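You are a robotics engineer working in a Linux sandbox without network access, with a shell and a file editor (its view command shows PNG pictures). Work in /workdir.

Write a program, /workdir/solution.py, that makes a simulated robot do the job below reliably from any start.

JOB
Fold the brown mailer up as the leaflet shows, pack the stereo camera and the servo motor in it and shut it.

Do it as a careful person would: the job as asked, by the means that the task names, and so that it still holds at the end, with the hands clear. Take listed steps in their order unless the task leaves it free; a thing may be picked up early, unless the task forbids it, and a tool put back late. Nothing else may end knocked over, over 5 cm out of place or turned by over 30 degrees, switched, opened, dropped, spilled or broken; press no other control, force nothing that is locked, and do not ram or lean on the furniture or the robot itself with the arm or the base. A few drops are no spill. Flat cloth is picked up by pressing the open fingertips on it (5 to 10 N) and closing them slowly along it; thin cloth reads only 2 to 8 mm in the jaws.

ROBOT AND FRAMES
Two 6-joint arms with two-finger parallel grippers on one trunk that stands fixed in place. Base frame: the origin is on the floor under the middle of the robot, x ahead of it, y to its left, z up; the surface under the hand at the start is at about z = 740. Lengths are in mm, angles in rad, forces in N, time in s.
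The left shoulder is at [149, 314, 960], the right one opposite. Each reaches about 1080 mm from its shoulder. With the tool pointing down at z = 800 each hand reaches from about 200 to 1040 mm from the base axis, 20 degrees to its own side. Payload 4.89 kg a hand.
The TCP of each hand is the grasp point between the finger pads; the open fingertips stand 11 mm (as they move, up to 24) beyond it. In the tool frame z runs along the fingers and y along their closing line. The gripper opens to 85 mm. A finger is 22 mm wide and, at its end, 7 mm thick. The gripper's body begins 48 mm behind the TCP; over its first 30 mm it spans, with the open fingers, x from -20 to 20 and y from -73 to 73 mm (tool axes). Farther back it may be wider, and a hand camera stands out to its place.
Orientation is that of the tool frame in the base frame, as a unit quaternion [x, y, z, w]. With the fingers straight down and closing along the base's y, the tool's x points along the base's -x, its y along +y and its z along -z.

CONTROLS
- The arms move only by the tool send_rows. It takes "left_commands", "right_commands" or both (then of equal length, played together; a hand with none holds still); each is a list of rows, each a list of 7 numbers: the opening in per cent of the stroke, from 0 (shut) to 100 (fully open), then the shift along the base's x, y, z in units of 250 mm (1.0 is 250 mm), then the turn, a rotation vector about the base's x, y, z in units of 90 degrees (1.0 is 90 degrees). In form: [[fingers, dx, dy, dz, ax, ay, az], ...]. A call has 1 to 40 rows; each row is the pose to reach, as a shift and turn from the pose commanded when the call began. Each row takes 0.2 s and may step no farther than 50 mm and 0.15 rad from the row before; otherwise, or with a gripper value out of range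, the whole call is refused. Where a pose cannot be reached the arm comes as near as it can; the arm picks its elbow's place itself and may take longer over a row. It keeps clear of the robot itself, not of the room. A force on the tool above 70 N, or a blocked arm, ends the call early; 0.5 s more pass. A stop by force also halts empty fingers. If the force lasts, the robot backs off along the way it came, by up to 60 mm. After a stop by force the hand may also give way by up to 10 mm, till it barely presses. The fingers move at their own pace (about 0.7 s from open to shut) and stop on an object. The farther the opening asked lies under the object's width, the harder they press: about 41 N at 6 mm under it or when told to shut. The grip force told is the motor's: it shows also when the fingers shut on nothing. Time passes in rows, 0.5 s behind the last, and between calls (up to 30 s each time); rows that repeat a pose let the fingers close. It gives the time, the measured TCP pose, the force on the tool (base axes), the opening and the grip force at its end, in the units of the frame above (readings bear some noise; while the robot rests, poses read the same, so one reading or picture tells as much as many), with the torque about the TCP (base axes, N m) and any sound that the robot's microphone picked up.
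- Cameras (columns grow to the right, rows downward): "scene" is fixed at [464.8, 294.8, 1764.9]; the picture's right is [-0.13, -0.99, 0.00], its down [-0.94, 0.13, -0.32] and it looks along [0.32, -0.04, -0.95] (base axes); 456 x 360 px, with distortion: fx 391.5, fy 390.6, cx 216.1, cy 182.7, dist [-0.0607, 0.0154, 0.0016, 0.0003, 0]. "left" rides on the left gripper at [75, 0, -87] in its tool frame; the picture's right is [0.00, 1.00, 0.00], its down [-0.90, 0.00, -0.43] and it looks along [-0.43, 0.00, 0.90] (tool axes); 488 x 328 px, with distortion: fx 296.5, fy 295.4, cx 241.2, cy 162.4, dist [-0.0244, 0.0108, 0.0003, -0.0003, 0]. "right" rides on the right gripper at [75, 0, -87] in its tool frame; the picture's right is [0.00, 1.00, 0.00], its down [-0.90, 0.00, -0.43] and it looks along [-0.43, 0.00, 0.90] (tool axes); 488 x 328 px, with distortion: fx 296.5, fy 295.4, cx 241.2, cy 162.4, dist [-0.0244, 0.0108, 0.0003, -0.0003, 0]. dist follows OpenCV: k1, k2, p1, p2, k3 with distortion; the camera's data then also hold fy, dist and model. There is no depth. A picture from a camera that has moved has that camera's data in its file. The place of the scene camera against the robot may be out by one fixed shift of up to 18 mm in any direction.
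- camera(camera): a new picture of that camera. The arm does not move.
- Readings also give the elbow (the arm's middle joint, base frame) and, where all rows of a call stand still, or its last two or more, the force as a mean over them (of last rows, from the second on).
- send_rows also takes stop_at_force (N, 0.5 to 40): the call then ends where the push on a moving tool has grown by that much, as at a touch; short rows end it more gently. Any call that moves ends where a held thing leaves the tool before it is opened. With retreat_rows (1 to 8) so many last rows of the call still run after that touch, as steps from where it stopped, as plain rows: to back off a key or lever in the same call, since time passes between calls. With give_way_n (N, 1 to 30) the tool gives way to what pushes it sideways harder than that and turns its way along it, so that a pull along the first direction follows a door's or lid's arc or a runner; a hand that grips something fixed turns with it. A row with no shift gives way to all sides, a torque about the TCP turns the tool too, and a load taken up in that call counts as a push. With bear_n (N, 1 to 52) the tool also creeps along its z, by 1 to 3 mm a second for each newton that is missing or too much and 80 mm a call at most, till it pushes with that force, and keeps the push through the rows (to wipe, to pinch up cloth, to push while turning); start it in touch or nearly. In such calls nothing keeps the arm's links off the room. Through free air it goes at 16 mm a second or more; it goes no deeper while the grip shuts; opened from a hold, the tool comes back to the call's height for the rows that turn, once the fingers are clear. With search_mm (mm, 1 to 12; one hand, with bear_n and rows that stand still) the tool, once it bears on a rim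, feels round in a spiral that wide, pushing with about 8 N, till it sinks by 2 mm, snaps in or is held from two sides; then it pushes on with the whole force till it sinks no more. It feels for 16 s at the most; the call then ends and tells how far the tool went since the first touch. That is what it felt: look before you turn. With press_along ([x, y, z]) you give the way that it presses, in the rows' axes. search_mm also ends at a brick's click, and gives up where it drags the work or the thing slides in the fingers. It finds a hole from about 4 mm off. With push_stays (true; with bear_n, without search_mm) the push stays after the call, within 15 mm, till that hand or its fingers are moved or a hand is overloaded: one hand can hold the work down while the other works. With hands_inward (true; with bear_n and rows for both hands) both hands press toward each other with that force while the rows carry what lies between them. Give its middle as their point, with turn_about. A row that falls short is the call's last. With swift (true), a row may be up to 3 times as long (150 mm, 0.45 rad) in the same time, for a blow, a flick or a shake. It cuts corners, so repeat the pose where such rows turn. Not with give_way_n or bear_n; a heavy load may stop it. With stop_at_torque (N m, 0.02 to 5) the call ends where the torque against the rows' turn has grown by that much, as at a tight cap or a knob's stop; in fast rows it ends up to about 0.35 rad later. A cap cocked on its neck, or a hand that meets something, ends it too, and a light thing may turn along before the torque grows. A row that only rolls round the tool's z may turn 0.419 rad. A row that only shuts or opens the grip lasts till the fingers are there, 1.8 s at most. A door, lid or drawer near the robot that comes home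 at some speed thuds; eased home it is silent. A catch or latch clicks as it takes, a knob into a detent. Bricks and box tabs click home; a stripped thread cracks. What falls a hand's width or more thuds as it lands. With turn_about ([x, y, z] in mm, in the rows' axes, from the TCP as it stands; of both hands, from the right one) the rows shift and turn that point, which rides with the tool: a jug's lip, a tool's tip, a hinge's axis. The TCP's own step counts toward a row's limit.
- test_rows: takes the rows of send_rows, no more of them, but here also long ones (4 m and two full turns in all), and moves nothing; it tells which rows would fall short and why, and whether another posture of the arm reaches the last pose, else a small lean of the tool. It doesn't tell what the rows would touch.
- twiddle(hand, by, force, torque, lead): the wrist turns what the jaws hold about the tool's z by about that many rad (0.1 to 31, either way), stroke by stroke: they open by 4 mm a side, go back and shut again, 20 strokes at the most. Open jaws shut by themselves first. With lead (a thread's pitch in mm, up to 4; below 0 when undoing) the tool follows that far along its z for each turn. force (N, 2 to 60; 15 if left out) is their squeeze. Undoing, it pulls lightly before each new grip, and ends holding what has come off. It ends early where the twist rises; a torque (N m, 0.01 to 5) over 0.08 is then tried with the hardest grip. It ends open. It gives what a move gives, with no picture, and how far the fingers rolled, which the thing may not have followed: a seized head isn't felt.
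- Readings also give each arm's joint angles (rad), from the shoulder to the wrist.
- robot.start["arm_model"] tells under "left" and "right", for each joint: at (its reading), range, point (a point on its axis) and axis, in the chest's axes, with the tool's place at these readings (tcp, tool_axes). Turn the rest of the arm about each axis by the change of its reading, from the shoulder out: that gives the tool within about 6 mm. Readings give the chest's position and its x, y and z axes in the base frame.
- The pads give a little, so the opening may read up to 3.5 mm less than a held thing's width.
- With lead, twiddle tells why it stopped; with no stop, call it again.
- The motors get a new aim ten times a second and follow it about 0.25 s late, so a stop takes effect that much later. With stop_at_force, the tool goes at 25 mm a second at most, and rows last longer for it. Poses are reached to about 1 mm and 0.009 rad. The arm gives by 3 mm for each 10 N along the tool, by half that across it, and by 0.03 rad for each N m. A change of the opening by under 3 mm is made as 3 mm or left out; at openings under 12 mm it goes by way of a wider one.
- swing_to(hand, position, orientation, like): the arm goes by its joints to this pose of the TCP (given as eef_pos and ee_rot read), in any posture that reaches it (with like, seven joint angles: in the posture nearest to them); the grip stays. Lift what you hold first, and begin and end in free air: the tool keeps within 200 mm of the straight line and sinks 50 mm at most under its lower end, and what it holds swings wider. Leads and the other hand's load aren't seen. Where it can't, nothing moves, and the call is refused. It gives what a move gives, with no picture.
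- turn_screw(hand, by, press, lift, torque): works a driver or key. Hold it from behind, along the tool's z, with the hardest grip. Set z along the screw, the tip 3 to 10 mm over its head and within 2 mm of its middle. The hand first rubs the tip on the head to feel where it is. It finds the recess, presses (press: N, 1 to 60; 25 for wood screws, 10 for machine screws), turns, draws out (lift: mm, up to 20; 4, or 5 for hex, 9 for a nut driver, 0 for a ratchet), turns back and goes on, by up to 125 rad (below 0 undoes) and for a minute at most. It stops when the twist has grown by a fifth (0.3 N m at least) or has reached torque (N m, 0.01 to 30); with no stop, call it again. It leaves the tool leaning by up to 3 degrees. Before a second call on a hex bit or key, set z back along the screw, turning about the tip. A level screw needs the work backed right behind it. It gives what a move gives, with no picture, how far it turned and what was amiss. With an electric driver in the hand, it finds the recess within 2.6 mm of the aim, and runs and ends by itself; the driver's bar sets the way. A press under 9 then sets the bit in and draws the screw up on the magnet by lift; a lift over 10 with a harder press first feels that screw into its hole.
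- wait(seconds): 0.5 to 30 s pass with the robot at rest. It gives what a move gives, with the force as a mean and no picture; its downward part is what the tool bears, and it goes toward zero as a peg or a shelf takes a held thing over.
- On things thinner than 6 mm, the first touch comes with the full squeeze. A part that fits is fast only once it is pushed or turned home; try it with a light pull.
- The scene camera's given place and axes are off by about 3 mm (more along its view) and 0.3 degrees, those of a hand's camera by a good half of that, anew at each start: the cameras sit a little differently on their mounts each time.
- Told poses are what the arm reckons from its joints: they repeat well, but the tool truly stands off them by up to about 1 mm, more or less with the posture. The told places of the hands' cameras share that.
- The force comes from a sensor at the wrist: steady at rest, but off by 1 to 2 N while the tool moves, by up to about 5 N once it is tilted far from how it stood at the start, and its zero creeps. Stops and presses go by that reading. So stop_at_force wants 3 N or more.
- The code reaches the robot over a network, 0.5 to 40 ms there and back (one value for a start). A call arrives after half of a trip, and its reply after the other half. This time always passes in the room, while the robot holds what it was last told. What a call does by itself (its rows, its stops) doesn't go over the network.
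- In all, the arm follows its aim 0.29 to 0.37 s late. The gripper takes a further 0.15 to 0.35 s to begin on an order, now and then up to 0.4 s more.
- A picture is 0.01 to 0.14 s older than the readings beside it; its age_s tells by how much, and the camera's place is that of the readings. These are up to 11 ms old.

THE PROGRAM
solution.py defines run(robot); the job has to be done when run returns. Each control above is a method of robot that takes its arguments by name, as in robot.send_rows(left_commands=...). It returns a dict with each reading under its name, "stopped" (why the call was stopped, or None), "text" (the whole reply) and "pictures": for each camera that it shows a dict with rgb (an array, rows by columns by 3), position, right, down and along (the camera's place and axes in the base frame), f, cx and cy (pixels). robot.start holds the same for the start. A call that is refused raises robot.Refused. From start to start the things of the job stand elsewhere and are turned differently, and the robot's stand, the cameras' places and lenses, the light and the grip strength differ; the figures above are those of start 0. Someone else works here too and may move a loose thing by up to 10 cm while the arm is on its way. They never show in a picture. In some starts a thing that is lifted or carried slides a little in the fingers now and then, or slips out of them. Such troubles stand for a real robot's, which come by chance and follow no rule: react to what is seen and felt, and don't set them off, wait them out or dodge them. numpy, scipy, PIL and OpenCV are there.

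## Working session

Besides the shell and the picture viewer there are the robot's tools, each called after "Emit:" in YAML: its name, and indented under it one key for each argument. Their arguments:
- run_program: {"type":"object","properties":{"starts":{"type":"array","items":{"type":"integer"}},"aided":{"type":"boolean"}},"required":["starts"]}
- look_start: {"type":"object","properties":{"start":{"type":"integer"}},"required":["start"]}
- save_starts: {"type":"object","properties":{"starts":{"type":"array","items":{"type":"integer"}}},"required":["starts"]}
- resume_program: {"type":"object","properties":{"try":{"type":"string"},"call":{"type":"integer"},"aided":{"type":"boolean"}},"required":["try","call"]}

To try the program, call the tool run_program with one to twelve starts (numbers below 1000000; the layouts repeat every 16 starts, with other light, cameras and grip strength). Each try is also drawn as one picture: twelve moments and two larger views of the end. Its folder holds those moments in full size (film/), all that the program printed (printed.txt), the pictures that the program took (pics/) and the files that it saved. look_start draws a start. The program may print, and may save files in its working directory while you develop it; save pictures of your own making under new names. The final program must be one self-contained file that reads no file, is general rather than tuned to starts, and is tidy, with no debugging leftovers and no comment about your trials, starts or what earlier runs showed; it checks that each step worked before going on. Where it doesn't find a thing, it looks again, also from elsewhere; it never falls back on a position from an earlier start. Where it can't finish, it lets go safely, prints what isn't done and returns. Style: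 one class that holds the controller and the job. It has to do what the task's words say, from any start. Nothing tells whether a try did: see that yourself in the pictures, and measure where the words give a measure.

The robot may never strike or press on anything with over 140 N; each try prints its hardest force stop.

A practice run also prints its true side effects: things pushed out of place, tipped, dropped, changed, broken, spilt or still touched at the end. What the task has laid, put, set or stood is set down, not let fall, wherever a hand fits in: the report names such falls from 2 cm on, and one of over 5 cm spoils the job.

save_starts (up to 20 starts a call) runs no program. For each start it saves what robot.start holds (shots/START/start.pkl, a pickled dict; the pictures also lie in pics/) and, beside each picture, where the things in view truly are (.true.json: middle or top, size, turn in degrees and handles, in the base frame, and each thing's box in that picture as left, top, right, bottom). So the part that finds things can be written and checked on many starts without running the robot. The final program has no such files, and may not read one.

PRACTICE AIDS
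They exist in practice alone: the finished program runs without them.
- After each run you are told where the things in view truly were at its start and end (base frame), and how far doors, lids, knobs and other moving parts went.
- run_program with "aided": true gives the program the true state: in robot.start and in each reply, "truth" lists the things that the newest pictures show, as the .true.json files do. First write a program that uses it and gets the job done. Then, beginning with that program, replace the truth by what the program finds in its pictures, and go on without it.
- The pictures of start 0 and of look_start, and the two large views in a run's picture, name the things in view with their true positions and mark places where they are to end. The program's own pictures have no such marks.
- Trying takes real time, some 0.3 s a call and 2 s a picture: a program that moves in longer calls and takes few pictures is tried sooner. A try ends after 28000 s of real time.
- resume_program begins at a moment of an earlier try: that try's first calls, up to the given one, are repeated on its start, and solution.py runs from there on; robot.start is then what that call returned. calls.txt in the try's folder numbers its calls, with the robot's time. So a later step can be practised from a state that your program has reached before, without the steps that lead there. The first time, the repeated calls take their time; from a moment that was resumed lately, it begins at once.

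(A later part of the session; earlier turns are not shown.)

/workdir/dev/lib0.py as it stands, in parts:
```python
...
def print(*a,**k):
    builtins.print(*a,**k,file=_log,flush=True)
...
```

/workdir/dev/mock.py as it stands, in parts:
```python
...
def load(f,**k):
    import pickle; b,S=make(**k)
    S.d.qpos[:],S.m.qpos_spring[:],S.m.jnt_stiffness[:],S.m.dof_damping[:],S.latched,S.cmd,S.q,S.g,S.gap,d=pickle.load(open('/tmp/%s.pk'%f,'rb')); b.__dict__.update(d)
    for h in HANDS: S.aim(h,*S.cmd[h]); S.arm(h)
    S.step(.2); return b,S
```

```bash
cd /workdir; ls -la . src dev runs; wc -l src/* dev/*.py
```

```text
.:
total 44
drwxr-xr-x  8 agent agent 4096 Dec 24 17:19 .
drwxr-xr-x 22 root  root  4096 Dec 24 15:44 ..
drwxr-xr-x  2 agent agent 4096 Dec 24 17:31 dev
drwxr-xr-x  2 agent agent 4096 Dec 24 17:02 pics
drwxr-xr-x 14 agent agent 4096 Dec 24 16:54 runs
drwxr-xr-x 18 agent agent 4096 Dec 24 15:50 shots
-rw-r--r--  1 agent agent 6290 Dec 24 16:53 solution.py
drwxr-xr-x  2 agent agent 4096 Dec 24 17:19 src
drwxr-xr-x  3 agent agent 4096 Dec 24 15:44 start0

dev:
total 64
drwxr-xr-x 2 agent agent  4096 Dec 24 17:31 .
drwxr-xr-x 8 agent agent  4096 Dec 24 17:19 ..
-rw-r--r-- 1 agent agent   769 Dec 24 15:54 cam.py
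-rw-r--r-- 1 agent agent   942 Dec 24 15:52 e1.py
-rw-r--r-- 1 agent agent  1409 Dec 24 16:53 e2.py
-rw-r--r-- 1 agent agent   821 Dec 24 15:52 geom.py
-rwxr-xr-x 1 agent agent   135 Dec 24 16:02 last.sh
-rw-r--r-- 1 agent agent  4881 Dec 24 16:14 lib0.py
-rw-r--r-- 1 agent agent  2392 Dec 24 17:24 mock.py
-rw-r--r-- 1 agent agent   610 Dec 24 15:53 mont.py
-rw-r--r-- 1 agent agent 14554 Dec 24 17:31 sim.py
-rw-r--r-- 1 agent agent   956 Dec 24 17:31 t1.py

runs:
total 56
drwxr-xr-x 14 agent agent 4096 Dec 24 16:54 .
drwxr-xr-x  8 agent agent 4096 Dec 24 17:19 ..
drwxr-xr-x  4 agent agent 4096 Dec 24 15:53 002_start4
drwxr-xr-x  4 agent agent 4096 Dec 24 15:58 003_start4
drwxr-xr-x  4 agent agent 4096 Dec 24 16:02 004_start4
drwxr-xr-x  4 agent agent 4096 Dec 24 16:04 005_start4
drwxr-xr-x  4 agent agent 4096 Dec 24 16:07 006_start4
drwxr-xr-x  4 agent agent 4096 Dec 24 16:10 007_start4
drwxr-xr-x  4 agent agent 4096 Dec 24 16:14 008_start4
drwxr-xr-x  4 agent agent 4096 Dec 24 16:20 009_start4
drwxr-xr-x  4 agent agent 4096 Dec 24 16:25 010_start4
drwxr-xr-x  4 agent agent 4096 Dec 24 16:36 011_start4
drwxr-xr-x  4 agent agent 4096 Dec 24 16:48 012_start4
drwxr-xr-x  4 agent agent 4096 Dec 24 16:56 013_start4

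src:
total 28
drwxr-xr-x 2 agent agent 4096 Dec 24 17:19 .
drwxr-xr-x 8 agent agent 4096 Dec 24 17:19 ..
-rw-r--r-- 1 agent agent 2488 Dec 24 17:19 a_head.py
-rw-r--r-- 1 agent agent 5913 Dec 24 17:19 b_motion.py
-rw-r--r-- 1 agent agent 7799 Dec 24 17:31 d_fold.py
   80 src/a_head.py
  115 src/b_motion.py
  139 src/d_fold.py
   12 dev/cam.py
   18 dev/e1.py
   22 dev/e2.py
   13 dev/geom.py
   98 dev/lib0.py
   45 dev/mock.py
   11 dev/mont.py
  172 dev/sim.py
   26 dev/t1.py
  751 total
```

```bash
cd /workdir; cat src/a_head.py src/b_motion.py
```

```text
"""Folds the brown mailer, packs the stereo camera and the servo motor in it and shuts it.

Lengths are in mm and angles in degrees unless said otherwise.  The mailer's frame has its origin in the
middle of the base panel, u to the mailer's right, v toward the lid and w up.  Points on the card are
given as they lie on the flat blank.  A hand's pose is that of the middle between its fingertips.
"""
import cv2
import numpy as np
from scipy.optimize import least_squares
from scipy.spatial.transform import Rotation

HANDS = ("left", "right")
SIDE = {"left": -1, "right": 1}
OTHER = {"left": "right", "right": "left"}
U, V, W = np.eye(3)
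OPEN = 85.0
HALF_CARD = 1.5
FINGER = 6.5


def sin(degrees):
    return np.sin(np.radians(degrees))


def cos(degrees):
    return np.cos(np.radians(degrees))


def unit(vector):
    return np.asarray(vector, float) / np.linalg.norm(vector)


def shift(*vector):
    pose = np.eye(4)
    pose[:3, 3] = np.ravel(vector)
    return pose


def spin(axis, degrees, about=(0, 0, 0)):
    pose = np.eye(4)
    pose[:3, :3] = cv2.Rodrigues(unit(axis) * np.radians(degrees))[0]
    pose[:3, 3] = about - pose[:3, :3] @ about
    return pose


def frame(origin, along, camera):
    """The hand's pose with the fingers pointing `along` and its camera on the side `camera`."""
    z = unit(along)
    y = unit(np.cross(z, camera))
    pose = shift(origin)
    pose[:3, :3] = np.column_stack([np.cross(y, z), y, z])
    return pose


def apply(pose, points):
    return np.asarray(points, float) @ pose[:3, :3].T + pose[:3, 3]


def turn_between(first, second):
    return Rotation.from_matrix(second[:3, :3] @ first[:3, :3].T).as_rotvec()


def tip_reach(gap):
    """How far the fingertips stand beyond the TCP: they swing forward as the gripper shuts."""
    return 11 + 57.15 * (np.sqrt(1 - (gap / 114.3 - 0.103) ** 2) - 0.767)


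def creases():
    """For each panel of the blank: the panel it hangs on, a point on the crease and the crease's axis."""
    table = {"front": (None, -54 * V, -U), "back": (None, 54 * V, U),
             "lid": ("back", 113 * V, U), "tuck": ("lid", 217.5 * V, U)}
    for side, s in SIDE.items():
        for name, parent, u in (("front ear", "front", 85), ("back ear", "back", 85), ("wing", "lid", 77),
                                ("outer", None, 88), ("top", side + " outer", 147), ("inner", side + " top", 154)):
            table[f"{side} {name}"] = (parent, s * u * U, -s * V)
    return table


CREASES = creases()


class MailerPacker:
    def __init__(self, robot):
        self.robot = robot
        self.now = dict(robot.start)
        self.arms = robot.start["arm_model"]
        self.aim = {hand: self.measured(hand) for hand in HANDS}
        self.gap = {hand: min(OPEN, self.now[hand + "_finger_gap"]) for hand in HANDS}
        self.table = 740.0
        self.box = np.eye(4)
        self.folds = dict.fromkeys(CREASES, 0.0)

    # ------------------------------------------------------------------ arms

    def measured(self, hand):
        pose = shift(self.now[hand + "_eef_pos"])
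        pose[:3, :3] = Rotation.from_quat(self.now[hand + "_ee_rot"]).as_matrix()
        return pose

    def tips(self, hand):
        return self.aim[hand] @ shift(tip_reach(self.gap[hand]) * W)

    def force(self, hand):
        return np.array(self.now[hand + "_force"], float)

    def chain(self, hand, joints):
        """The TCP's pose at these joint angles (rad), with a point on each joint's axis and the axes."""
        arm = self.arms[hand]
        pose, points, axes = shift(self.now["chest position"]), [], []
        for k, angle in zip((0, 1, 3, 4, 5, 6), joints):
            point, axis = np.array(arm["point"][k]), np.array(arm["axis"][k])
            points.append(apply(pose, point))
            axes.append(pose[:3, :3] @ axis)
            pose = pose @ spin(axis, np.degrees(angle - arm["at"][k]), point)
        tool = frame(arm["tcp"], arm["tool_axes"][2], arm["tool_axes"][0])
        return pose @ tool, np.array(points), np.array(axes)

    def joints_for(self, hand, tcp):
        """Joint angles for a pose of the TCP in the arm's starting posture, or None where it is out of reach."""
        joints = np.delete(self.arms[hand]["at"], 2).astype(float)
        for _ in range(40):
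            pose, points, axes = self.chain(hand, joints)
            z = pose[:3, 2]
            error = np.r_[(tcp[:3, 3] - pose[:3, 3]) / 300, np.cross(z, tcp[:3, 2])]
            if np.abs(error).max() < 1e-3:
                roll = turn_between(pose, tcp) @ axes[5]
                joints[5] = (joints[5] + roll + np.pi) % (2 * np.pi) - np.pi
                return joints
            slope = np.hstack([np.cross(axes, pose[:3, 3] - points) / 300, axes - np.outer(axes @ z, z)])[:5].T
            step = np.linalg.solve(slope.T @ slope + 1e-4 * np.eye(5), slope.T @ error)
            joints[:5] += step * min(1, 0.35 / np.abs(step).max())
        return None

    def rows_for(self, hand, way, step, turn):
        """Cuts a list of (pose, gap) into short steps of (TCP pose, gap)."""
        last, rows = self.tips(hand), []
        for pose, gap in way:
            move, rotation = pose[:3, 3] - last[:3, 3], turn_between(last, pose)
            swing = 24 * np.linalg.norm(rotation)
            count = int(np.ceil(max(np.linalg.norm(move) / step, (np.linalg.norm(move) + swing) / 36,
                                    np.degrees(np.linalg.norm(rotation)) / turn, 1) - 1e-6))
            for part in np.arange(1, count + 1) / count:
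                row = shift(last[:3, 3] + part * move)
                row[:3, :3] = cv2.Rodrigues(part * rotation)[0] @ last[:3, :3]
                rows.append((row @ shift(-tip_reach(gap) * W), gap))
            last = pose
        return rows

    def move(self, ways, step=36, turn=8, **options):
        """Plays a list of (pose, gap) for one or both hands.  Gives the reason of an early stop, or None."""
        rows = {hand: self.rows_for(hand, way, step, turn) for hand, way in ways.items()}
        for first in range(0, max(map(len, rows.values())), 40):
            count = min(40, max(map(len, rows.values())) - first)
            parts = {hand: [way[min(first + k, len(way) - 1)] for k in range(count)] for hand, way in rows.items()}
            commands = {hand + "_commands": [
                [float(np.clip(100 * gap / OPEN, 0, 100))]
                + ((pose[:3, 3] - self.aim[hand][:3, 3]) / 250).tolist()
                + (turn_between(self.aim[hand], pose) / (np.pi / 2)).tolist() for pose, gap in part]
                for hand, part in parts.items()}
            self.now.update(self.robot.send_rows(**commands, **options))
            for hand, part in parts.items():
                self.aim[hand], self.gap[hand] = part[-1]
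                if self.now["stopped"] or "out of reach" in self.now["text"]:
                    self.aim[hand] = self.measured(hand)
            if self.now["stopped"]:
                return self.now["stopped"]
        return None

    def grip(self, hand, gap):
        self.move({hand: [(self.tips(hand), gap)] * 4})

    def back_off(self, hand, distance, gap=None):
        self.move({hand: [(self.tips(hand) @ shift(-distance * W), self.gap[hand] if gap is None else gap)]})

    def route(self, hand, goal, gap, via=()):
        """A way through free air over the points `via`; the hand turns as its joints allow."""
        start = self.tips(hand)
        first = np.delete(self.now[hand + "_joint angles"], 2)
        last = self.joints_for(hand, goal @ shift(-tip_reach(gap) * W))
        if last is None:
            raise RuntimeError(f"the {hand} hand can't reach its place")
        corners = np.array([start[:3, 3], *via, goal[:3, 3]])
        lengths = np.r_[0, np.cumsum(np.linalg.norm(np.diff(corners, axis=0), axis=1) + 1e-6)]
        count = int(max(lengths[-1] / 30, np.abs(last - first).max() / 0.1, 1)) + 1
        way = []
        for part in np.arange(1, count) / count:
            pose = self.chain(hand, first + part * (last - first))[0]
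            pose[:3, 3] = [np.interp(part * lengths[-1], lengths, axis) for axis in corners.T]
            way.append((pose, gap))
        return way + [(goal, gap)]

    def travel(self, hand, goal, gap, via=()):
        if self.move({hand: self.route(hand, goal, gap, via)}):
            raise RuntimeError(f"the {hand} hand met something on its way")
```

```bash
cd /workdir; cat src/d_fold.py; cat dev/mock.py dev/t1.py
```

```text
    # ------------------------------------------------------------------ folding

    def panel(self, name, folds=None):
        """Where the points of a panel of the flat blank stand, with the creases as they are or at `folds`."""
        if name is None:
            return self.box
        parent, point, axis = CREASES[name]
        return self.panel(parent, folds) @ spin(axis, {**self.folds, **(folds or {})}[name], point)

    def pinch(self, hand, pose, to=0, gap=34, via=(), standoff=70):
        """Comes up along the fingers and shuts them on the card, or to the gap `to` as a loose fork."""
        self.travel(hand, pose @ shift(-standoff * W), gap, via)
        self.move({hand: [(pose, gap)]}, step=15)
        self.move({hand: [(pose, part) for part in np.linspace(gap, to, 5)[1:]] + [(pose, to)] * 3})

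    def bend(self, hand, name, grasp, *stages, press=0.0, hold=0):
        """Carries a panel in the fingers so that the creases go through the given angles."""
        way = []
        for stage in stages:
            count = int(np.ceil(max(abs(angle - self.folds[key]) for key, angle in stage.items()) / 6)) or 1
            start = dict(self.folds)
            for part in np.arange(1, count + 1) / count:
                self.folds.update({key: start[key] + part * (angle - start[key]) for key, angle in stage.items()})
                way.append((shift(-press * W) @ self.panel(name) @ grasp, self.gap[hand]))
        self.move({hand: way + way[-1:] * hold})

    def let_go(self, hand, gap=26, distance=80):
        self.grip(hand, gap)
        self.back_off(hand, distance)

    def bear_down(self, hand, newtons, free):
        """Sets the hand's height so that it pushes down with this force; `free` is its reading in free air."""
        for _ in range(4):
            missing = newtons - (self.force(hand) - free)[2]
            if abs(missing) < 0.25 * newtons:
                return
            self.move({hand: [(shift(-np.clip(missing / 3.5, -3, 3) * W) @ self.tips(hand), self.gap[hand])] * 2})

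    def tip_up(self, hand, name, crease, edge, camera, lean=50, via=()):
        """Starts a flat flap with one hand: one fingertip bears on the crease, the other pad carries the edge up."""
        crease, edge = np.array(crease, float), np.array(edge, float)
        length, out = np.linalg.norm(edge - crease), unit(edge - crease)
        axis = np.cross(out, W)
        span = length + 1 - FINGER
        rest = spin(axis, -2.2, crease + HALF_CARD * W) @ frame(edge - out * span / 2 + HALF_CARD * W, -W, camera)
        self.travel(hand, self.box @ shift(70 * W) @ rest, span + 8, via)
        self.move({hand: [(self.box @ shift(4 * W) @ rest, span + 8)]}, step=15)
        bearing = self.box @ shift(-3.5 * W)
        self.move({hand: [(bearing @ rest, span + 8)] * 2}, step=2)
        self.move({hand: [(bearing @ rest, span + 3)] * 3 + [(bearing @ rest, span - 2)] * 4})
        arc = [(bearing @ spin(axis, angle, crease) @ rest, span - 2) for angle in np.linspace(0, lean, 16)[1:]]
        self.move({hand: arc + arc[-1:] * 10})
        loose = shift(7 * W) @ arc[6][0]
        self.move({hand: arc[-2:6:-1] + [(loose, span - 2)] * 2 + [(loose, span + 8)] * 4
                   + [(shift(50 * W) @ loose, span + 8)]})
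        self.folds[name] = 0.36 * lean

    def scoop(self, hand, name, grasp, out):
        """Slides the lower finger under a flap of the loose blank and pinches it near its edge."""
        self.box = self.box @ shift(10 * out)
        self.folds[name] = 48
        pose, back = self.panel(name) @ grasp, 35 * self.box[:3, :3] @ out
        self.travel(hand, shift(back + 50 * W) @ pose, 44)
        self.move({hand: [(shift(back) @ pose, 44), (pose, 44)]}, step=10)
        self.move({hand: [(pose, gap) for gap in (38, 32, 26, 20, 14, 8, 0, 0, 0)]})

    def shovel(self, hand, name, crease, out, camera, grasp, to):
        """With the mailer held, the lower finger slides under a started flap and lifts it into the jaws."""
        crease, inward = np.array(crease, float), cos(52) * W - sin(52) * out

        def lower_tip(distance, height):
            tip = crease + distance * out + height * W
            return self.box @ frame(tip + 20 * inward, -(cos(52) * out + sin(52) * W), camera), 40

        self.travel(hand, *lower_tip(75, 55))
        self.folds[name] = 55
        goal, normal = self.panel(name) @ grasp, self.panel(name)[:3, 2]
        self.move({hand: [lower_tip(70, 6), lower_tip(40, 6), lower_tip(22, 16), (shift(18.5 * normal) @ goal, 40)]}, step=8)
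        self.move({hand: [(shift((gap - 3) / 2 * normal) @ goal, gap) for gap in (33, 26, 19, 12)] + [(goal, to)] * 4})

    def front_grasp(self, u, slant=0.0, camera=U, up=27):
        return frame((u, -54 - up, 0), (-sin(slant), cos(slant), 0), camera)

    def ear_grasp(self, side, wall, slant, out, up):
        s, t = SIDE[side], 1 if wall == "back" else -1
        return frame((s * (85 + out), t * (54 + up), 0), (-s * sin(slant), -t * cos(slant), 0), s * t * U)

    def hold_grasp(self, hand):
        return self.front_grasp(42 * SIDE[hand], 25 * SIDE[hand], SIDE[hand] * U)

    def hold_front(self, hand):
        """Takes over the front wall from the other hand.  Bearing on the table with it holds the mailer still."""
        free = self.force(hand)
        self.pinch(hand, shift(-1 * W) @ self.panel("front") @ self.hold_grasp(hand), via=self.detour(hand), standoff=80)
        self.let_go(OTHER[hand])
        self.bear_down(hand, 9, free)

    def detour(self, hand, v=None):
        here = apply(np.linalg.inv(self.box), self.tips(hand)[:3, 3])
        return [apply(self.box, (SIDE[hand] * max(abs(here[0]), 130), here[1] if v is None else v, max(here[2], 125)))]

    def raise_front_wall(self, hand):
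        self.tip_up(hand, "front", (-35, -54, 0), (-35, -112.5, 0), -U)
        self.scoop(hand, "front", self.front_grasp(-35, camera=-U), -V)
        grasp = self.hold_grasp(hand)
        shallow = self.front_grasp(-35, camera=-U, up=46)
        self.bend(hand, "front", shallow, {"front": 128}, hold=12)
        self.bend(hand, "front", shallow, {"front": 56})
        self.grip(hand, 16)
        self.move({hand: [(self.panel("front") @ grasp, 16)] + [(self.panel("front") @ grasp, 0)] * 4}, step=10)
        self.bend(hand, "front", grasp, {"front": 68})

    def raise_back_wall(self, hand):
        s, ear = SIDE[hand], hand + " back ear"
        grasp = self.ear_grasp(hand, "back", 48, 20, 22)
        self.tip_up(hand, ear, (85 * s, 77, 0), (134.5 * s, 77, 0), -V, via=self.detour(hand))
        self.shovel(hand, ear, (85 * s, 77, 0), s * U, -V, grasp, 0)
        self.bend(hand, ear, grasp, {"back": 30, ear: 42}, {"back": 72, ear: 2}, {"back": 128, ear: -2}, press=1, hold=12)
        self.bend(hand, ear, grasp, {"back": 52, ear: 18})
        self.let_go(hand)
        self.folds["back"] = 49

    def fold_ear(self, hand, wall):
        ear = f"{hand} {wall} ear"
        grasp = self.ear_grasp(hand, wall, *((42, 29, 27) if wall == "back" else (0, 37, 34)))
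        self.pinch(hand, self.panel(ear) @ grasp, 6, via=self.detour(hand))
        self.bend(hand, ear, grasp, {ear: 142 if wall == "back" else 138}, hold=10)
        self.bend(hand, ear, grasp, {ear: 64})
        self.let_go(hand, 20)

    def raise_side(self, hand):
        s, inner, outer = SIDE[hand], hand + " inner", hand + " outer"
        grasp = frame((183 * s, 0, 0), -s * U, -V)
        self.tip_up(hand, inner, (154 * s, 0, 0), (211 * s, 0, 0), -V, 40, via=self.detour(hand))
        self.shovel(hand, inner, (154 * s, 0, 0), s * U, -V, grasp, 6)
        self.bend(hand, inner, grasp, {outer: 50, inner: 15}, {outer: 118, inner: -12}, hold=10)
        self.bend(hand, inner, grasp, {outer: 50, inner: 18})
        self.let_go(hand, 20, 60)

import sys,glob; sys.path.insert(0,'/workdir/dev')
import sim
from sim import Sim
exec(''.join(open(f).read() for f in sorted(glob.glob('/workdir/src/*.py'))),globals())
np.set_printoptions(precision=1,suppress=True,linewidth=200)
def true_box(S):
    b=S.d.body('base'); R=b.xmat.reshape(3,3); return shift(*(b.xpos[:2]*1000),741.5)@spin(W,np.degrees(np.arctan2(R[1,0],R[0,0])))
def make(**k):
    S=Sim(**k); S.start['chest position']=[0,0,960]; b=MailerPacker(S); b.box=true_box(S); b.S=S
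    for n,a in k.get('sets',{}).items(): b.folds[LONG[n]]=a
    return b,S
LONG={'fw':'front','bw':'back','l':'lid','tf':'tuck'}
for c,w in(('l','left'),('r','right')):
    for k,v in(('fe','front ear'),('be','back ear'),('lw','wing'),('ow','outer'),('wt','top'),('iw','inner')): LONG[c+k]=w+' '+v
def rep(b,t=''):
    S=b.S; D=np.linalg.inv(b.box)@true_box(S)
    print(t,' '.join('%s%d'%(k,a) for k,a in S.angles().items() if abs(a)>2),'| d',D[:2,3],'%.1f'%np.degrees(np.arctan2(D[1,0],D[0,0])),'z%.1f'%(S.d.body('base').xpos[2]*1000-741.5),*['%s%s g%.0f'%(h[0],(b.box[:3,:3].T@b.force(h)).round(0),b.now[h+'_finger_gap']) for h in HANDS if np.linalg.norm(b.force(h))>.7])
def hook(b,f):
    old=b.move; n=[0]
    def move(*a,**k):
        r=old(*a,**k); n[0]+=1
        if r: print('STOP',r)
        f(n[0]); return r
    b.move=move
def watch(b):
    """warn where a hand comes near the card while it travels"""
    import mujoco; S=b.S; old=b.travel; oc=S.clear; cur=[None]
    def travel(h,*a,**k):
        cur[0]=h
        try: return old(h,*a,**k)
        finally: cur[0]=None
    def clear():
        oc()
        if cur[0]:
            v=1000*min(mujoco.mj_geomDistance(S.m,S.d,a,c,.03,None) for a in S.geoms[cur[0]] for c in S.cards)
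            if v<8: S.note('travel '+cur[0],v)
    b.travel=travel; S.clear=clear
def save(b,f):
    import pickle; S=b.S
    pickle.dump((S.d.qpos.copy(),S.m.qpos_spring.copy(),S.m.jnt_stiffness.copy(),S.m.dof_damping.copy(),S.latched,S.cmd,S.q,S.g,S.gap,{k:v for k,v in b.__dict__.items() if k in('aim','gap','box','folds','now')}),open('/tmp/%s.pk'%f,'wb'))
def load(f,**k):
    import pickle; b,S=make(**k)
    S.d.qpos[:],S.m.qpos_spring[:],S.m.jnt_stiffness[:],S.m.dof_damping[:],S.latched,S.cmd,S.q,S.g,S.gap,d=pickle.load(open('/tmp/%s.pk'%f,'rb')); b.__dict__.update(d)
    for h in HANDS: S.aim(h,*S.cmd[h]); S.arm(h)
    S.step(.2); return b,S
import sys; sys.path.insert(0,'/workdir/dev')
from mock import *
b,S=make(c=(410,10),yaw=-90,mu=float(sys.argv[1])); watch(b)
view={'eye':(-150,-430,300),'at':(0,0,70),'f':1.1,'arms':0}
def sh(t): S.shot(t,**view); rep(b,t); S.tag='after '+t
old=b.bend
def bend(*a,**k):
    old(*a,**k)
    if k.get('hold'): sh('bend')
b.bend=bend
hook(b,lambda k:rep(b,k) if len(sys.argv)>2 and int(sys.argv[2])<=k<=int(sys.argv[3]) else 0)
try:
    b.raise_front_wall('left'); sh('front')
    b.hold_front('right'); sh('hold')
    b.raise_back_wall('left'); sh('back')
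    b.fold_ear('left','back'); sh('lbe')
    b.fold_ear('left','front'); sh('lfe')
    b.hold_front('left'); sh('swap')
    b.fold_ear('right','front'); sh('rfe')
    b.fold_ear('right','back'); sh('rbe')
    b.raise_side('right'); sh('rside')
    b.hold_front('right'); sh('swap')
    b.raise_side('left'); sh('lside')
    save(b,'sides')
finally:
    S.film(cols=5); print(*S.warn.items(),sep='\n')
```

```bash
cd /workdir; cat dev/lib0.py dev/last.sh dev/cam.py dev/mont.py; cat shots/4/pics/*scene*.true.json | head -c 3000; ls shots/4/pics runs/013_start4 runs/013_start4/*/ | head -60
```

```text
import numpy as np, time, json
from scipy.spatial.transform import Rotation as Rot
from PIL import Image
np.set_printoptions(precision=1,suppress=True,linewidth=200)
def unit(v):
    v=np.array(v,float); return v/np.linalg.norm(v)
def frame(z,y):
    z=unit(z); y=np.array(y,float); y=unit(y-z*(y@z)); return np.column_stack([np.cross(y,z),y,z])
class Bot:
    def __init__(s,robot):
        s.r=robot; s.last=robot.start; s.cmd={}; s.grip={}; s.truth={}
        for h in('left','right'):
            s.sync(h); s.grip[h]=min(85.,s.last[h+'_finger_gap'])
        s.note(robot.start)
    def note(s,rep):
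        s.last={**s.last,**rep}
        t=rep.get('truth')
        if t:
            if isinstance(t,dict): t=t.get('things',t)
            for x in t: s.truth[x['name']]=x
    def pose(s,h):
        return np.array(s.last[h+'_eef_pos'],float),Rot.from_quat(s.last[h+'_ee_rot']).as_matrix()
    def sync(s,h): s.cmd[h]=s.pose(h)
    def F(s,h): return np.array(s.last[h+'_force'])
    def dense(s,h,way,step,turn):
        p,R=s.cmd[h]; g=s.grip[h]; out=[]
        for w in way:
            q=p if w[0] is None else np.array(w[0],float); S=R if w[1] is None else w[1]
            if len(w)>2 and w[2] is not None: g=w[2]
            rv=Rot.from_matrix(S@R.T).as_rotvec()
            n=max(1,int(np.ceil(np.linalg.norm(q-p)/step-1e-6)),int(np.ceil(np.linalg.norm(rv)/turn-1e-6)))
            for k in range(1,n+1): out.append((p+(q-p)*k/n,Rot.from_rotvec(rv*k/n).as_matrix()@R,g))
            p,R=q,S
        return out
    def go(s,left=None,right=None,step=40,turn=0.13,**kw):
        seq={h:s.dense(h,w,step,turn) for h,w in(('left',left),('right',right)) if w}
        n=max(len(v) for v in seq.values())
        for v in seq.values(): v+= [v[-1]]*(n-len(v))
        for i in range(0,n,40):
            args={}
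            for h,v in seq.items():
                p0,R0=s.cmd[h]
                args[h+'_commands']=[[float(np.clip(g/0.85,0,100))]+list(map(float,(p-p0)/250))+list(map(float,Rot.from_matrix(R@R0.T).as_rotvec()/(np.pi/2))) for p,R,g in v[i:i+40]]
            rep=s.r.send_rows(**args,**kw); s.note(rep)
            for h,v in seq.items():
                p,R,g=v[i:i+40][-1]; s.cmd[h]=(p,R); s.grip[h]=g
            if 'out of reach' in rep['text']: print('SHORT',extra(rep))
            if rep['stopped'] or 'bear_n' in kw or 'give_way_n' in kw:
                for h in seq: s.sync(h)
            if rep['stopped']:
                print('STOP',rep['stopped'][:75]); return rep
        return rep
    def cam(s,c):
        rep=s.r.camera(camera=c); s.note(rep)
        return rep['pictures'][c] if 'pictures' in rep else rep[c]
    def swing(s,h,p,R,like=None):
        kw={} if like is None else {'like':list(map(float,like))}
        rep=s.r.swing_to(hand=h,position=list(map(float,p)),orientation=list(map(float,Rot.from_matrix(R).as_quat())),**kw)
        s.note(rep); s.sync(h); return rep
    def view(s,h,eye,at,down):
        al=unit(np.array(at,float)-eye); dn=np.array(down,float); dn=unit(dn-al*(dn@al)); rt=np.cross(dn,al)
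        C=np.column_stack([rt,dn,al]); T=np.column_stack([[0,1,0],[-.903,0,-.43],[-.43,0,.903]])
        R=Rot.from_matrix(C@T.T).as_matrix()
        return np.array(eye,float)-R@[75,0,-87],R
Z=np.array([0,0,1.])
def ext(g):
    return 11+57.15*(np.sqrt(1-(g/114.3-.103)**2)-.767)
def sd(a): return np.sin(np.radians(a))
def cd(a): return np.cos(np.radians(a))
class M:
    def __init__(s,c,yaw,z=740.):
        s.o=np.array([c[0],c[1],z]); s.R=Rot.from_euler('z',yaw,degrees=True).as_matrix()
    def p(s,*v): return s.o+s.R@np.array(v,float).ravel()
    def d(s,*v): return s.R@np.array(v,float).ravel()
    def inv(s,p): return s.R.T@(p-s.o)
    def tip(s,p,z,y,g=0,off=(0,0,0)):
        R=s.R@frame(z,y); return (s.p(p)-R@(np.array([0,0,ext(g)])+off),R,g)
def mailer(b):
    t=b.truth['brown mailer']; return M(t['centre'],t['yaw'])
def angles(b,cam='scene'):
    b.cam(cam); T={t['name']:t for t in b.last['truth']}
    m=T.get('brown mailer',{})
    print('   ',m.get('centre'),m.get('yaw'),m.get('tilt'),{''.join(w[0] for w in n[13:].split()):t['now'] for n,t in T.items() if 'now' in t and n.startswith('brown')})
def show(b,m,h,tag=''):
    p,R=b.pose(h); g=b.last[h+'_finger_gap']
    print(tag,h,'tip',m.inv(p+R[:,2]*ext(g)),'F',m.R.T@b.F(h),'gap',g,'t',b.last['time_s'])
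import builtins
_log=open('log.txt','w')
def print(*a,**k):
    builtins.print(*a,**k,file=_log,flush=True)
def test(b,**way):
    args={}
    for h,w in way.items():
        p0,R0=b.cmd[h]
        args[h+'_commands']=[[float(np.clip(g/0.85,0,100))]+list(map(float,(p-p0)/250))+list(map(float,Rot.from_matrix(R@R0.T).as_rotvec()/(np.pi/2))) for p,R,g in w]
    return b.r.test_rows(**args)
def extra(rep):
    return [l for l in rep['text'].split('\n') if not l.startswith(('left_','right_','chest','time_s','left joints','right joints'))]
#!/bin/bash
cat $(ls -d /workdir/runs/*/ | tail -1)log.txt | cut -c1-${1:-170}; tail -5 $(ls -d /workdir/runs/*/ | tail -1)printed.txt
import numpy as np, json, cv2
from PIL import Image
def load(f):
    d=json.load(open(f.replace('.png','.json'))); d={k:(np.array(v) if isinstance(v,list) else v) for k,v in d.items()}; d['rgb']=np.array(Image.open(f).convert('RGB')); return d
def project(c,P):
    d=np.asarray(P,float)-c['position']; z=d@c['along']; x=d@c['right']/z; y=d@c['down']/z
    k1,k2,p1,p2,k3=c['dist']; r2=x*x+y*y; k=1+k1*r2+k2*r2*r2+k3*r2**3
    return np.stack([c['cx']+c['f']*(x*k+2*p1*x*y+p2*(r2+2*x*x)),c['cy']+c['fy']*(y*k+p1*(r2+2*y*y)+2*p2*x*y)],-1)
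def rect(c,o,X,Y,u0,u1,v0,v1,s):
    u,v=np.meshgrid(np.arange(u0,u1,1/s),np.arange(v1,v0,-1/s))
    px=project(c,o+u[...,None]*X+v[...,None]*Y).astype(np.float32)
    return cv2.remap(c['rgb'],px[...,0],px[...,1],cv2.INTER_CUBIC)
import sys
from PIL import Image,ImageDraw
def mont(files,out,cols=3,scale=1.0):
    ims=[Image.open(f).convert('RGB') for f in files]
    ims=[i.resize((int(i.width*scale),int(i.height*scale)),Image.LANCZOS) for i in ims]
    W=max(i.width for i in ims);H=max(i.height for i in ims);rows=-(-len(ims)//cols)
    M=Image.new('RGB',(W*cols,H*rows))
    for k,(i,f) in enumerate(zip(ims,files)):
        ImageDraw.Draw(i).text((3,3),f.split('/')[-1],fill=(255,255,0)); M.paste(i,((k%cols)*W,(k//cols)*H))
    M.save(out)
if __name__=='__main__': mont(sys.argv[4:],sys.argv[1],int(sys.argv[2]),float(sys.argv[3]))
{"time_s": 0.0, "things": [{"name": "brown mailer", "centre": [715.0, 139.0, 741.0], "size": [176.0, 108.0, 3.0], "yaw": 159.0, "tilt": 0, "foot_top_z": [740.0, 743.0], "box": [181, 168, 266, 238]}, {"name": "stereo camera", "centre": [1025.0, 136.0, 750.0], "size": [90.0, 34.0, 20.0], "yaw": 119.0, "tilt": 0, "foot_top_z": [740.0, 760.0], "box": [78, 181, 108, 220]}, {"name": "brown mailer inside", "top": [713.0, 135.0, 743.0], "size": [132.0, 81.0], "yaw": 159.0}, {"name": "servo motor", "centre": [448.0, 20.0, 749.0], "size": [54.0, 43.0, 18.0], "yaw": -177.0, "tilt": 0, "foot_top_z": [740.0, 758.0], "box": [322, 144, 345, 164]}, {"name": "brown mailer right front ear", "centre": [643.0, 255.0, 741.0], "handles": [[625.0, 258.0, 741.0]], "moves": "turns", "axis": [0.36, 0.93, 0.0], "pivot": [666.0, 248.0, 741.0], "now": -0.0, "shut_open": [90.0, 0.0], "box": [241, 239, 268, 263]}, {"name": "brown mailer front wall", "centre": [745.0, 216.0, 741.0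], "moves": "turns", "axis": [0.93, -0.36, 0.0], "pivot": [734.0, 189.0, 741.0], "now": 0.0, "shut_open": [90.0, 0.0], "box": [172, 211, 250, 261]}, {"name": "brown mailer tuck flap", "centre": [626.0, -88.0, 741.0], "handles": [[619.0, -105.0, 741.0]], "moves": "turns", "axis": [-0.93, 0.36, 0.0], "pivot": [635.0, -64.0, 741.0], "now": -0.0, "shut_open": [90.0, 0.0], "box": [228, 94, 288, 131]}, {"name": "mailer leaflet", "centre": [775.0, -251.0, 873.0], "size": [420.0, 193.0, 265.0], "yaw": -179.0, "tilt": 0, "foot_top_z": [740.0, 1005.0], "box": [94, -10, 298, 87]}, {"name": "brown mailer right outer wall", "centre": [605.0, 182.0, 741.0], "moves": "turns", "axis": [0.36, 0.93, 0.0], "pivot": [632.0, 171.0, 741.0], "now": -0.0, "shut_open": [90.0, 0.0], "box": [250, 195, 291, 248]}, {"name": "brown mailer right wall top", "centre": [574.0, 194.0, 741.0], "moves": "turns", "axis": [0.36, 0.93, 0.0], "pivot": [577.0, 193.0, 741.0], "now": 0.0, "shut_open": [90.0, 0.0], "box": [275, 205, 292, 247]}, {"name": "brown mailer right lid wing", "centre": [562.0, 20.0, 741.0], "handles": [[539.0, 18.0, 741.0]], "moves": "turns", "axis": [0.36, 0.93, 0.0], "pivot": [583.0, 15.0, 741.0], "now": 0.0, "shut_open": [90.0, 0.0], "box": [271, 135, 301, 170]}, {"name": "brown mailer lid", "centre": [654.0, -15.0, 741.0], "moves": "turns", "axis": [-0.93, 0.36, 0.0], "pivot": [673.0, 34.0, 741.0], "now": -0.0, "shut_open": [90.0, 0.0], "box": [211, 110, 285, 170]}, {"name": "brown mailer right inner wall", "centre": [544.0, 206.0, 741.0], "handles": [[524.0, 213.0, 741.0]], "moves": "turns", "axis": [0.36, 0.93, 0.0], "pivot": [571.0, 195.0, 741.0], "now": 0.0, "shut_open": [90.0, 0.0], "box": [278, 206, 314, 255]}, {"name": "brown mailer left front ear", "centre": [846.0, 176.0, 741.0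], "handles": [[861.0, 166.0, 741.0]], "moves": "turns", "axis": [-0.36, -0.93, 0.0], "pivot": [824.0, 187.0, 741.0], "now": -0.0, "shut_open": [90.0, 0.0], "box": [156, 205, 181, 233]}, {"name": "brown mailer left lid wing", "centre": runs/013_start4:
calls.txt
film
film.png
log.txt
pics
printed.txt
solution.py

runs/013_start4/film/:
00_0s.png
01_7s.png
02_14s.png
03_21s.png
04_27s.png
05_30s.png
06_30s.png
07_33s.png
08_37s.png
09_39s.png
10_40s.png
11_40s.png

runs/013_start4/pics/:
000_left.json
000_left.png
000_right.json
000_right.png
000_scene.json
000_scene.png
002_left.json
002_left.png
005_left.json
005_left.png
007_left.json
007_left.png
019_scene.json
019_scene.png
021_scene.json
021_scene.png
023_scene.json
023_scene.png
025_scene.json
025_scene.png
027_scene.json
027_scene.png

shots/4/pics:
000_left.json
000_left.png
000_left.true.json
000_right.json
000_right.png
000_right.true.json
000_scene.json
000_scene.png
000_scene.true.json
```

View /workdir/start0/pics/000_scene.png

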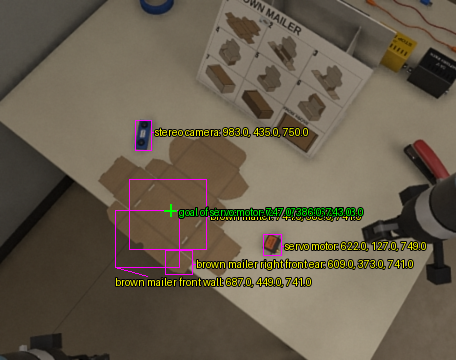

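```bash
cd /workdir; head -12 runs/013_start4/calls.txt | cut -c1-150; tail -3 runs/013_start4/calls.txt | cut -c1-150; head -5 runs/012_start4/calls.txt | cut -c1-150;  cat runs/013_start4/printed.txt | head; python - <<'E'
import pickle,numpy as np
s=pickle.load(open('shots/11/start.pkl','rb'))
print(s.keys()); print(s['arm_model']['left']); print(s['text'][:1500])
print({k:(v if k!='rgb' else v.shape) for k,v in s['pictures']['scene'].items()})
E
python dev/mont.py pics/m.png 4 1.0 $(for i in 0 3 4 5 6 9 11 12 13 14 15 8; do echo shots/$i/pics/000_scene.png; done)
```

```text
1 3.7 s send_rows
2 3.7 s camera
3 6.6 s send_rows
4 6.6 s camera
5 9.9 s send_rows
6 9.9 s camera
7 13.6 s send_rows
8 16.0 s send_rows
9 17.6 s send_rows
10 21.3 s send_rows
11 23.8 s send_rows
12 25.6 s send_rows
21 38.6 s camera
22 40.5 s send_rows
23 40.5 s camera
1 4.1 s send_rows
2 5.1 s send_rows
3 7.0 s send_rows
4 8.3 s send_rows
5 13.2 s send_rows
dict_keys(['stopped', 'text', 'time_s', 'left_eef_pos', 'left_ee_rot', 'left_force', 'left_torque', 'left_finger_gap', 'left_gripper_force', 'left_joint angles', 'left_elbow', 'right_eef_pos', 'right_ee_rot', 'right_force', 'right_torque', 'right_finger_gap', 'right_gripper_force', 'right_joint angles', 'right_elbow', 'chest position', 'chest axes', 'pictures', 'arm_model'])
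{'at': [-0.08849, -0.05079, 0.0, 1.91323, 1.86192, 1.57097, -0.08814], 'range': [[-2.96706, 2.96706], [-1.65806, 1.95477], [0.0, 0.0], [0.03491, 2.86234], [-1.15192, 4.76475], [-2.96706, 2.96706], [-3.05433, 3.05433]], 'point': [[60.0, 420.0, 0.0], [72.2, 282.5, 0.0], [72.2, 282.5, 0.0], [39.1, 411.1, 424.5], [413.1, 444.3, 311.7], [424.3, 317.8, 311.7], [523.9, 326.7, 211.7]], 'axis': [[0.0, 0.0, -1.0], [-0.0884, 0.9961, 0.0], [0.0, 0.0, 0.0], [-0.0884, 0.9961, 0.0], [0.0884, -0.9961, 0.0], [0.9961, 0.0884, -0.0006], [0.0006, -0.0001, 1.0]], 'slides': [False, False, False, False, False, False, False], 'tcp': [523.8, 326.7, 69.6], 'tool_axes': [[-1.0, -0.0003, 0.0006], [-0.0003, 1.0, 0.0001], [-0.0006, 0.0001, -1.0]]}
time_s: 0.0
left_eef_pos: [523.8, 326.6, 1029.7]
left_ee_rot: [0.0, 1.0, 0.0, 0.0]
left_force: [0.0, 0.0, 0.0]
left_torque: [0.0, 0.0, 0.0]
left_finger_gap: 85.1
left_gripper_force: 0.1
left_joint angles: [-0.089, -0.051, 0.0, 1.913, 1.862, 1.571, -0.089]
left_elbow: [39.0, 410.9, 1384.0]
right_eef_pos: [518.8, -211.9, 1017.1]
right_ee_rot: [0.0, 1.0, 0.0, 0.0]
right_force: [0.0, 0.0, 0.0]
right_torque: [0.0, 0.0, 0.0]
right_finger_gap: 85.1
right_gripper_force: 0.0
right_joint angles: [0.157, 0.033, 0.0, 1.864, 1.897, 1.571, 0.157]
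right_elbow: [73.0, -411.2, 1384.8]
chest position: [0.1, 0.1, 959.9]
chest axes: [[1.0, 0.0, 0.0], [0.0, 1.0, 0.0], [0.0, 0.0, 1.0]]
{'position': array([ 741.9,  264. , 1749.4]), 'right': array([-0.999 ,  0.0445,  0.    ]), 'down': array([ 0.0441,  0.9901, -0.1332]), 'along': array([-0.0059, -0.133 , -0.9911]), 'f': 369.0, 'cx': 216.1, 'cy': 182.7, 'fy': 368.2, 'dist': array([-0.0607,  0.0154,  0.0016,  0.0003,  0.    ]), 'model': 'radial', 'age_s': 0.122, 'rgb': (360, 456, 3)}
```

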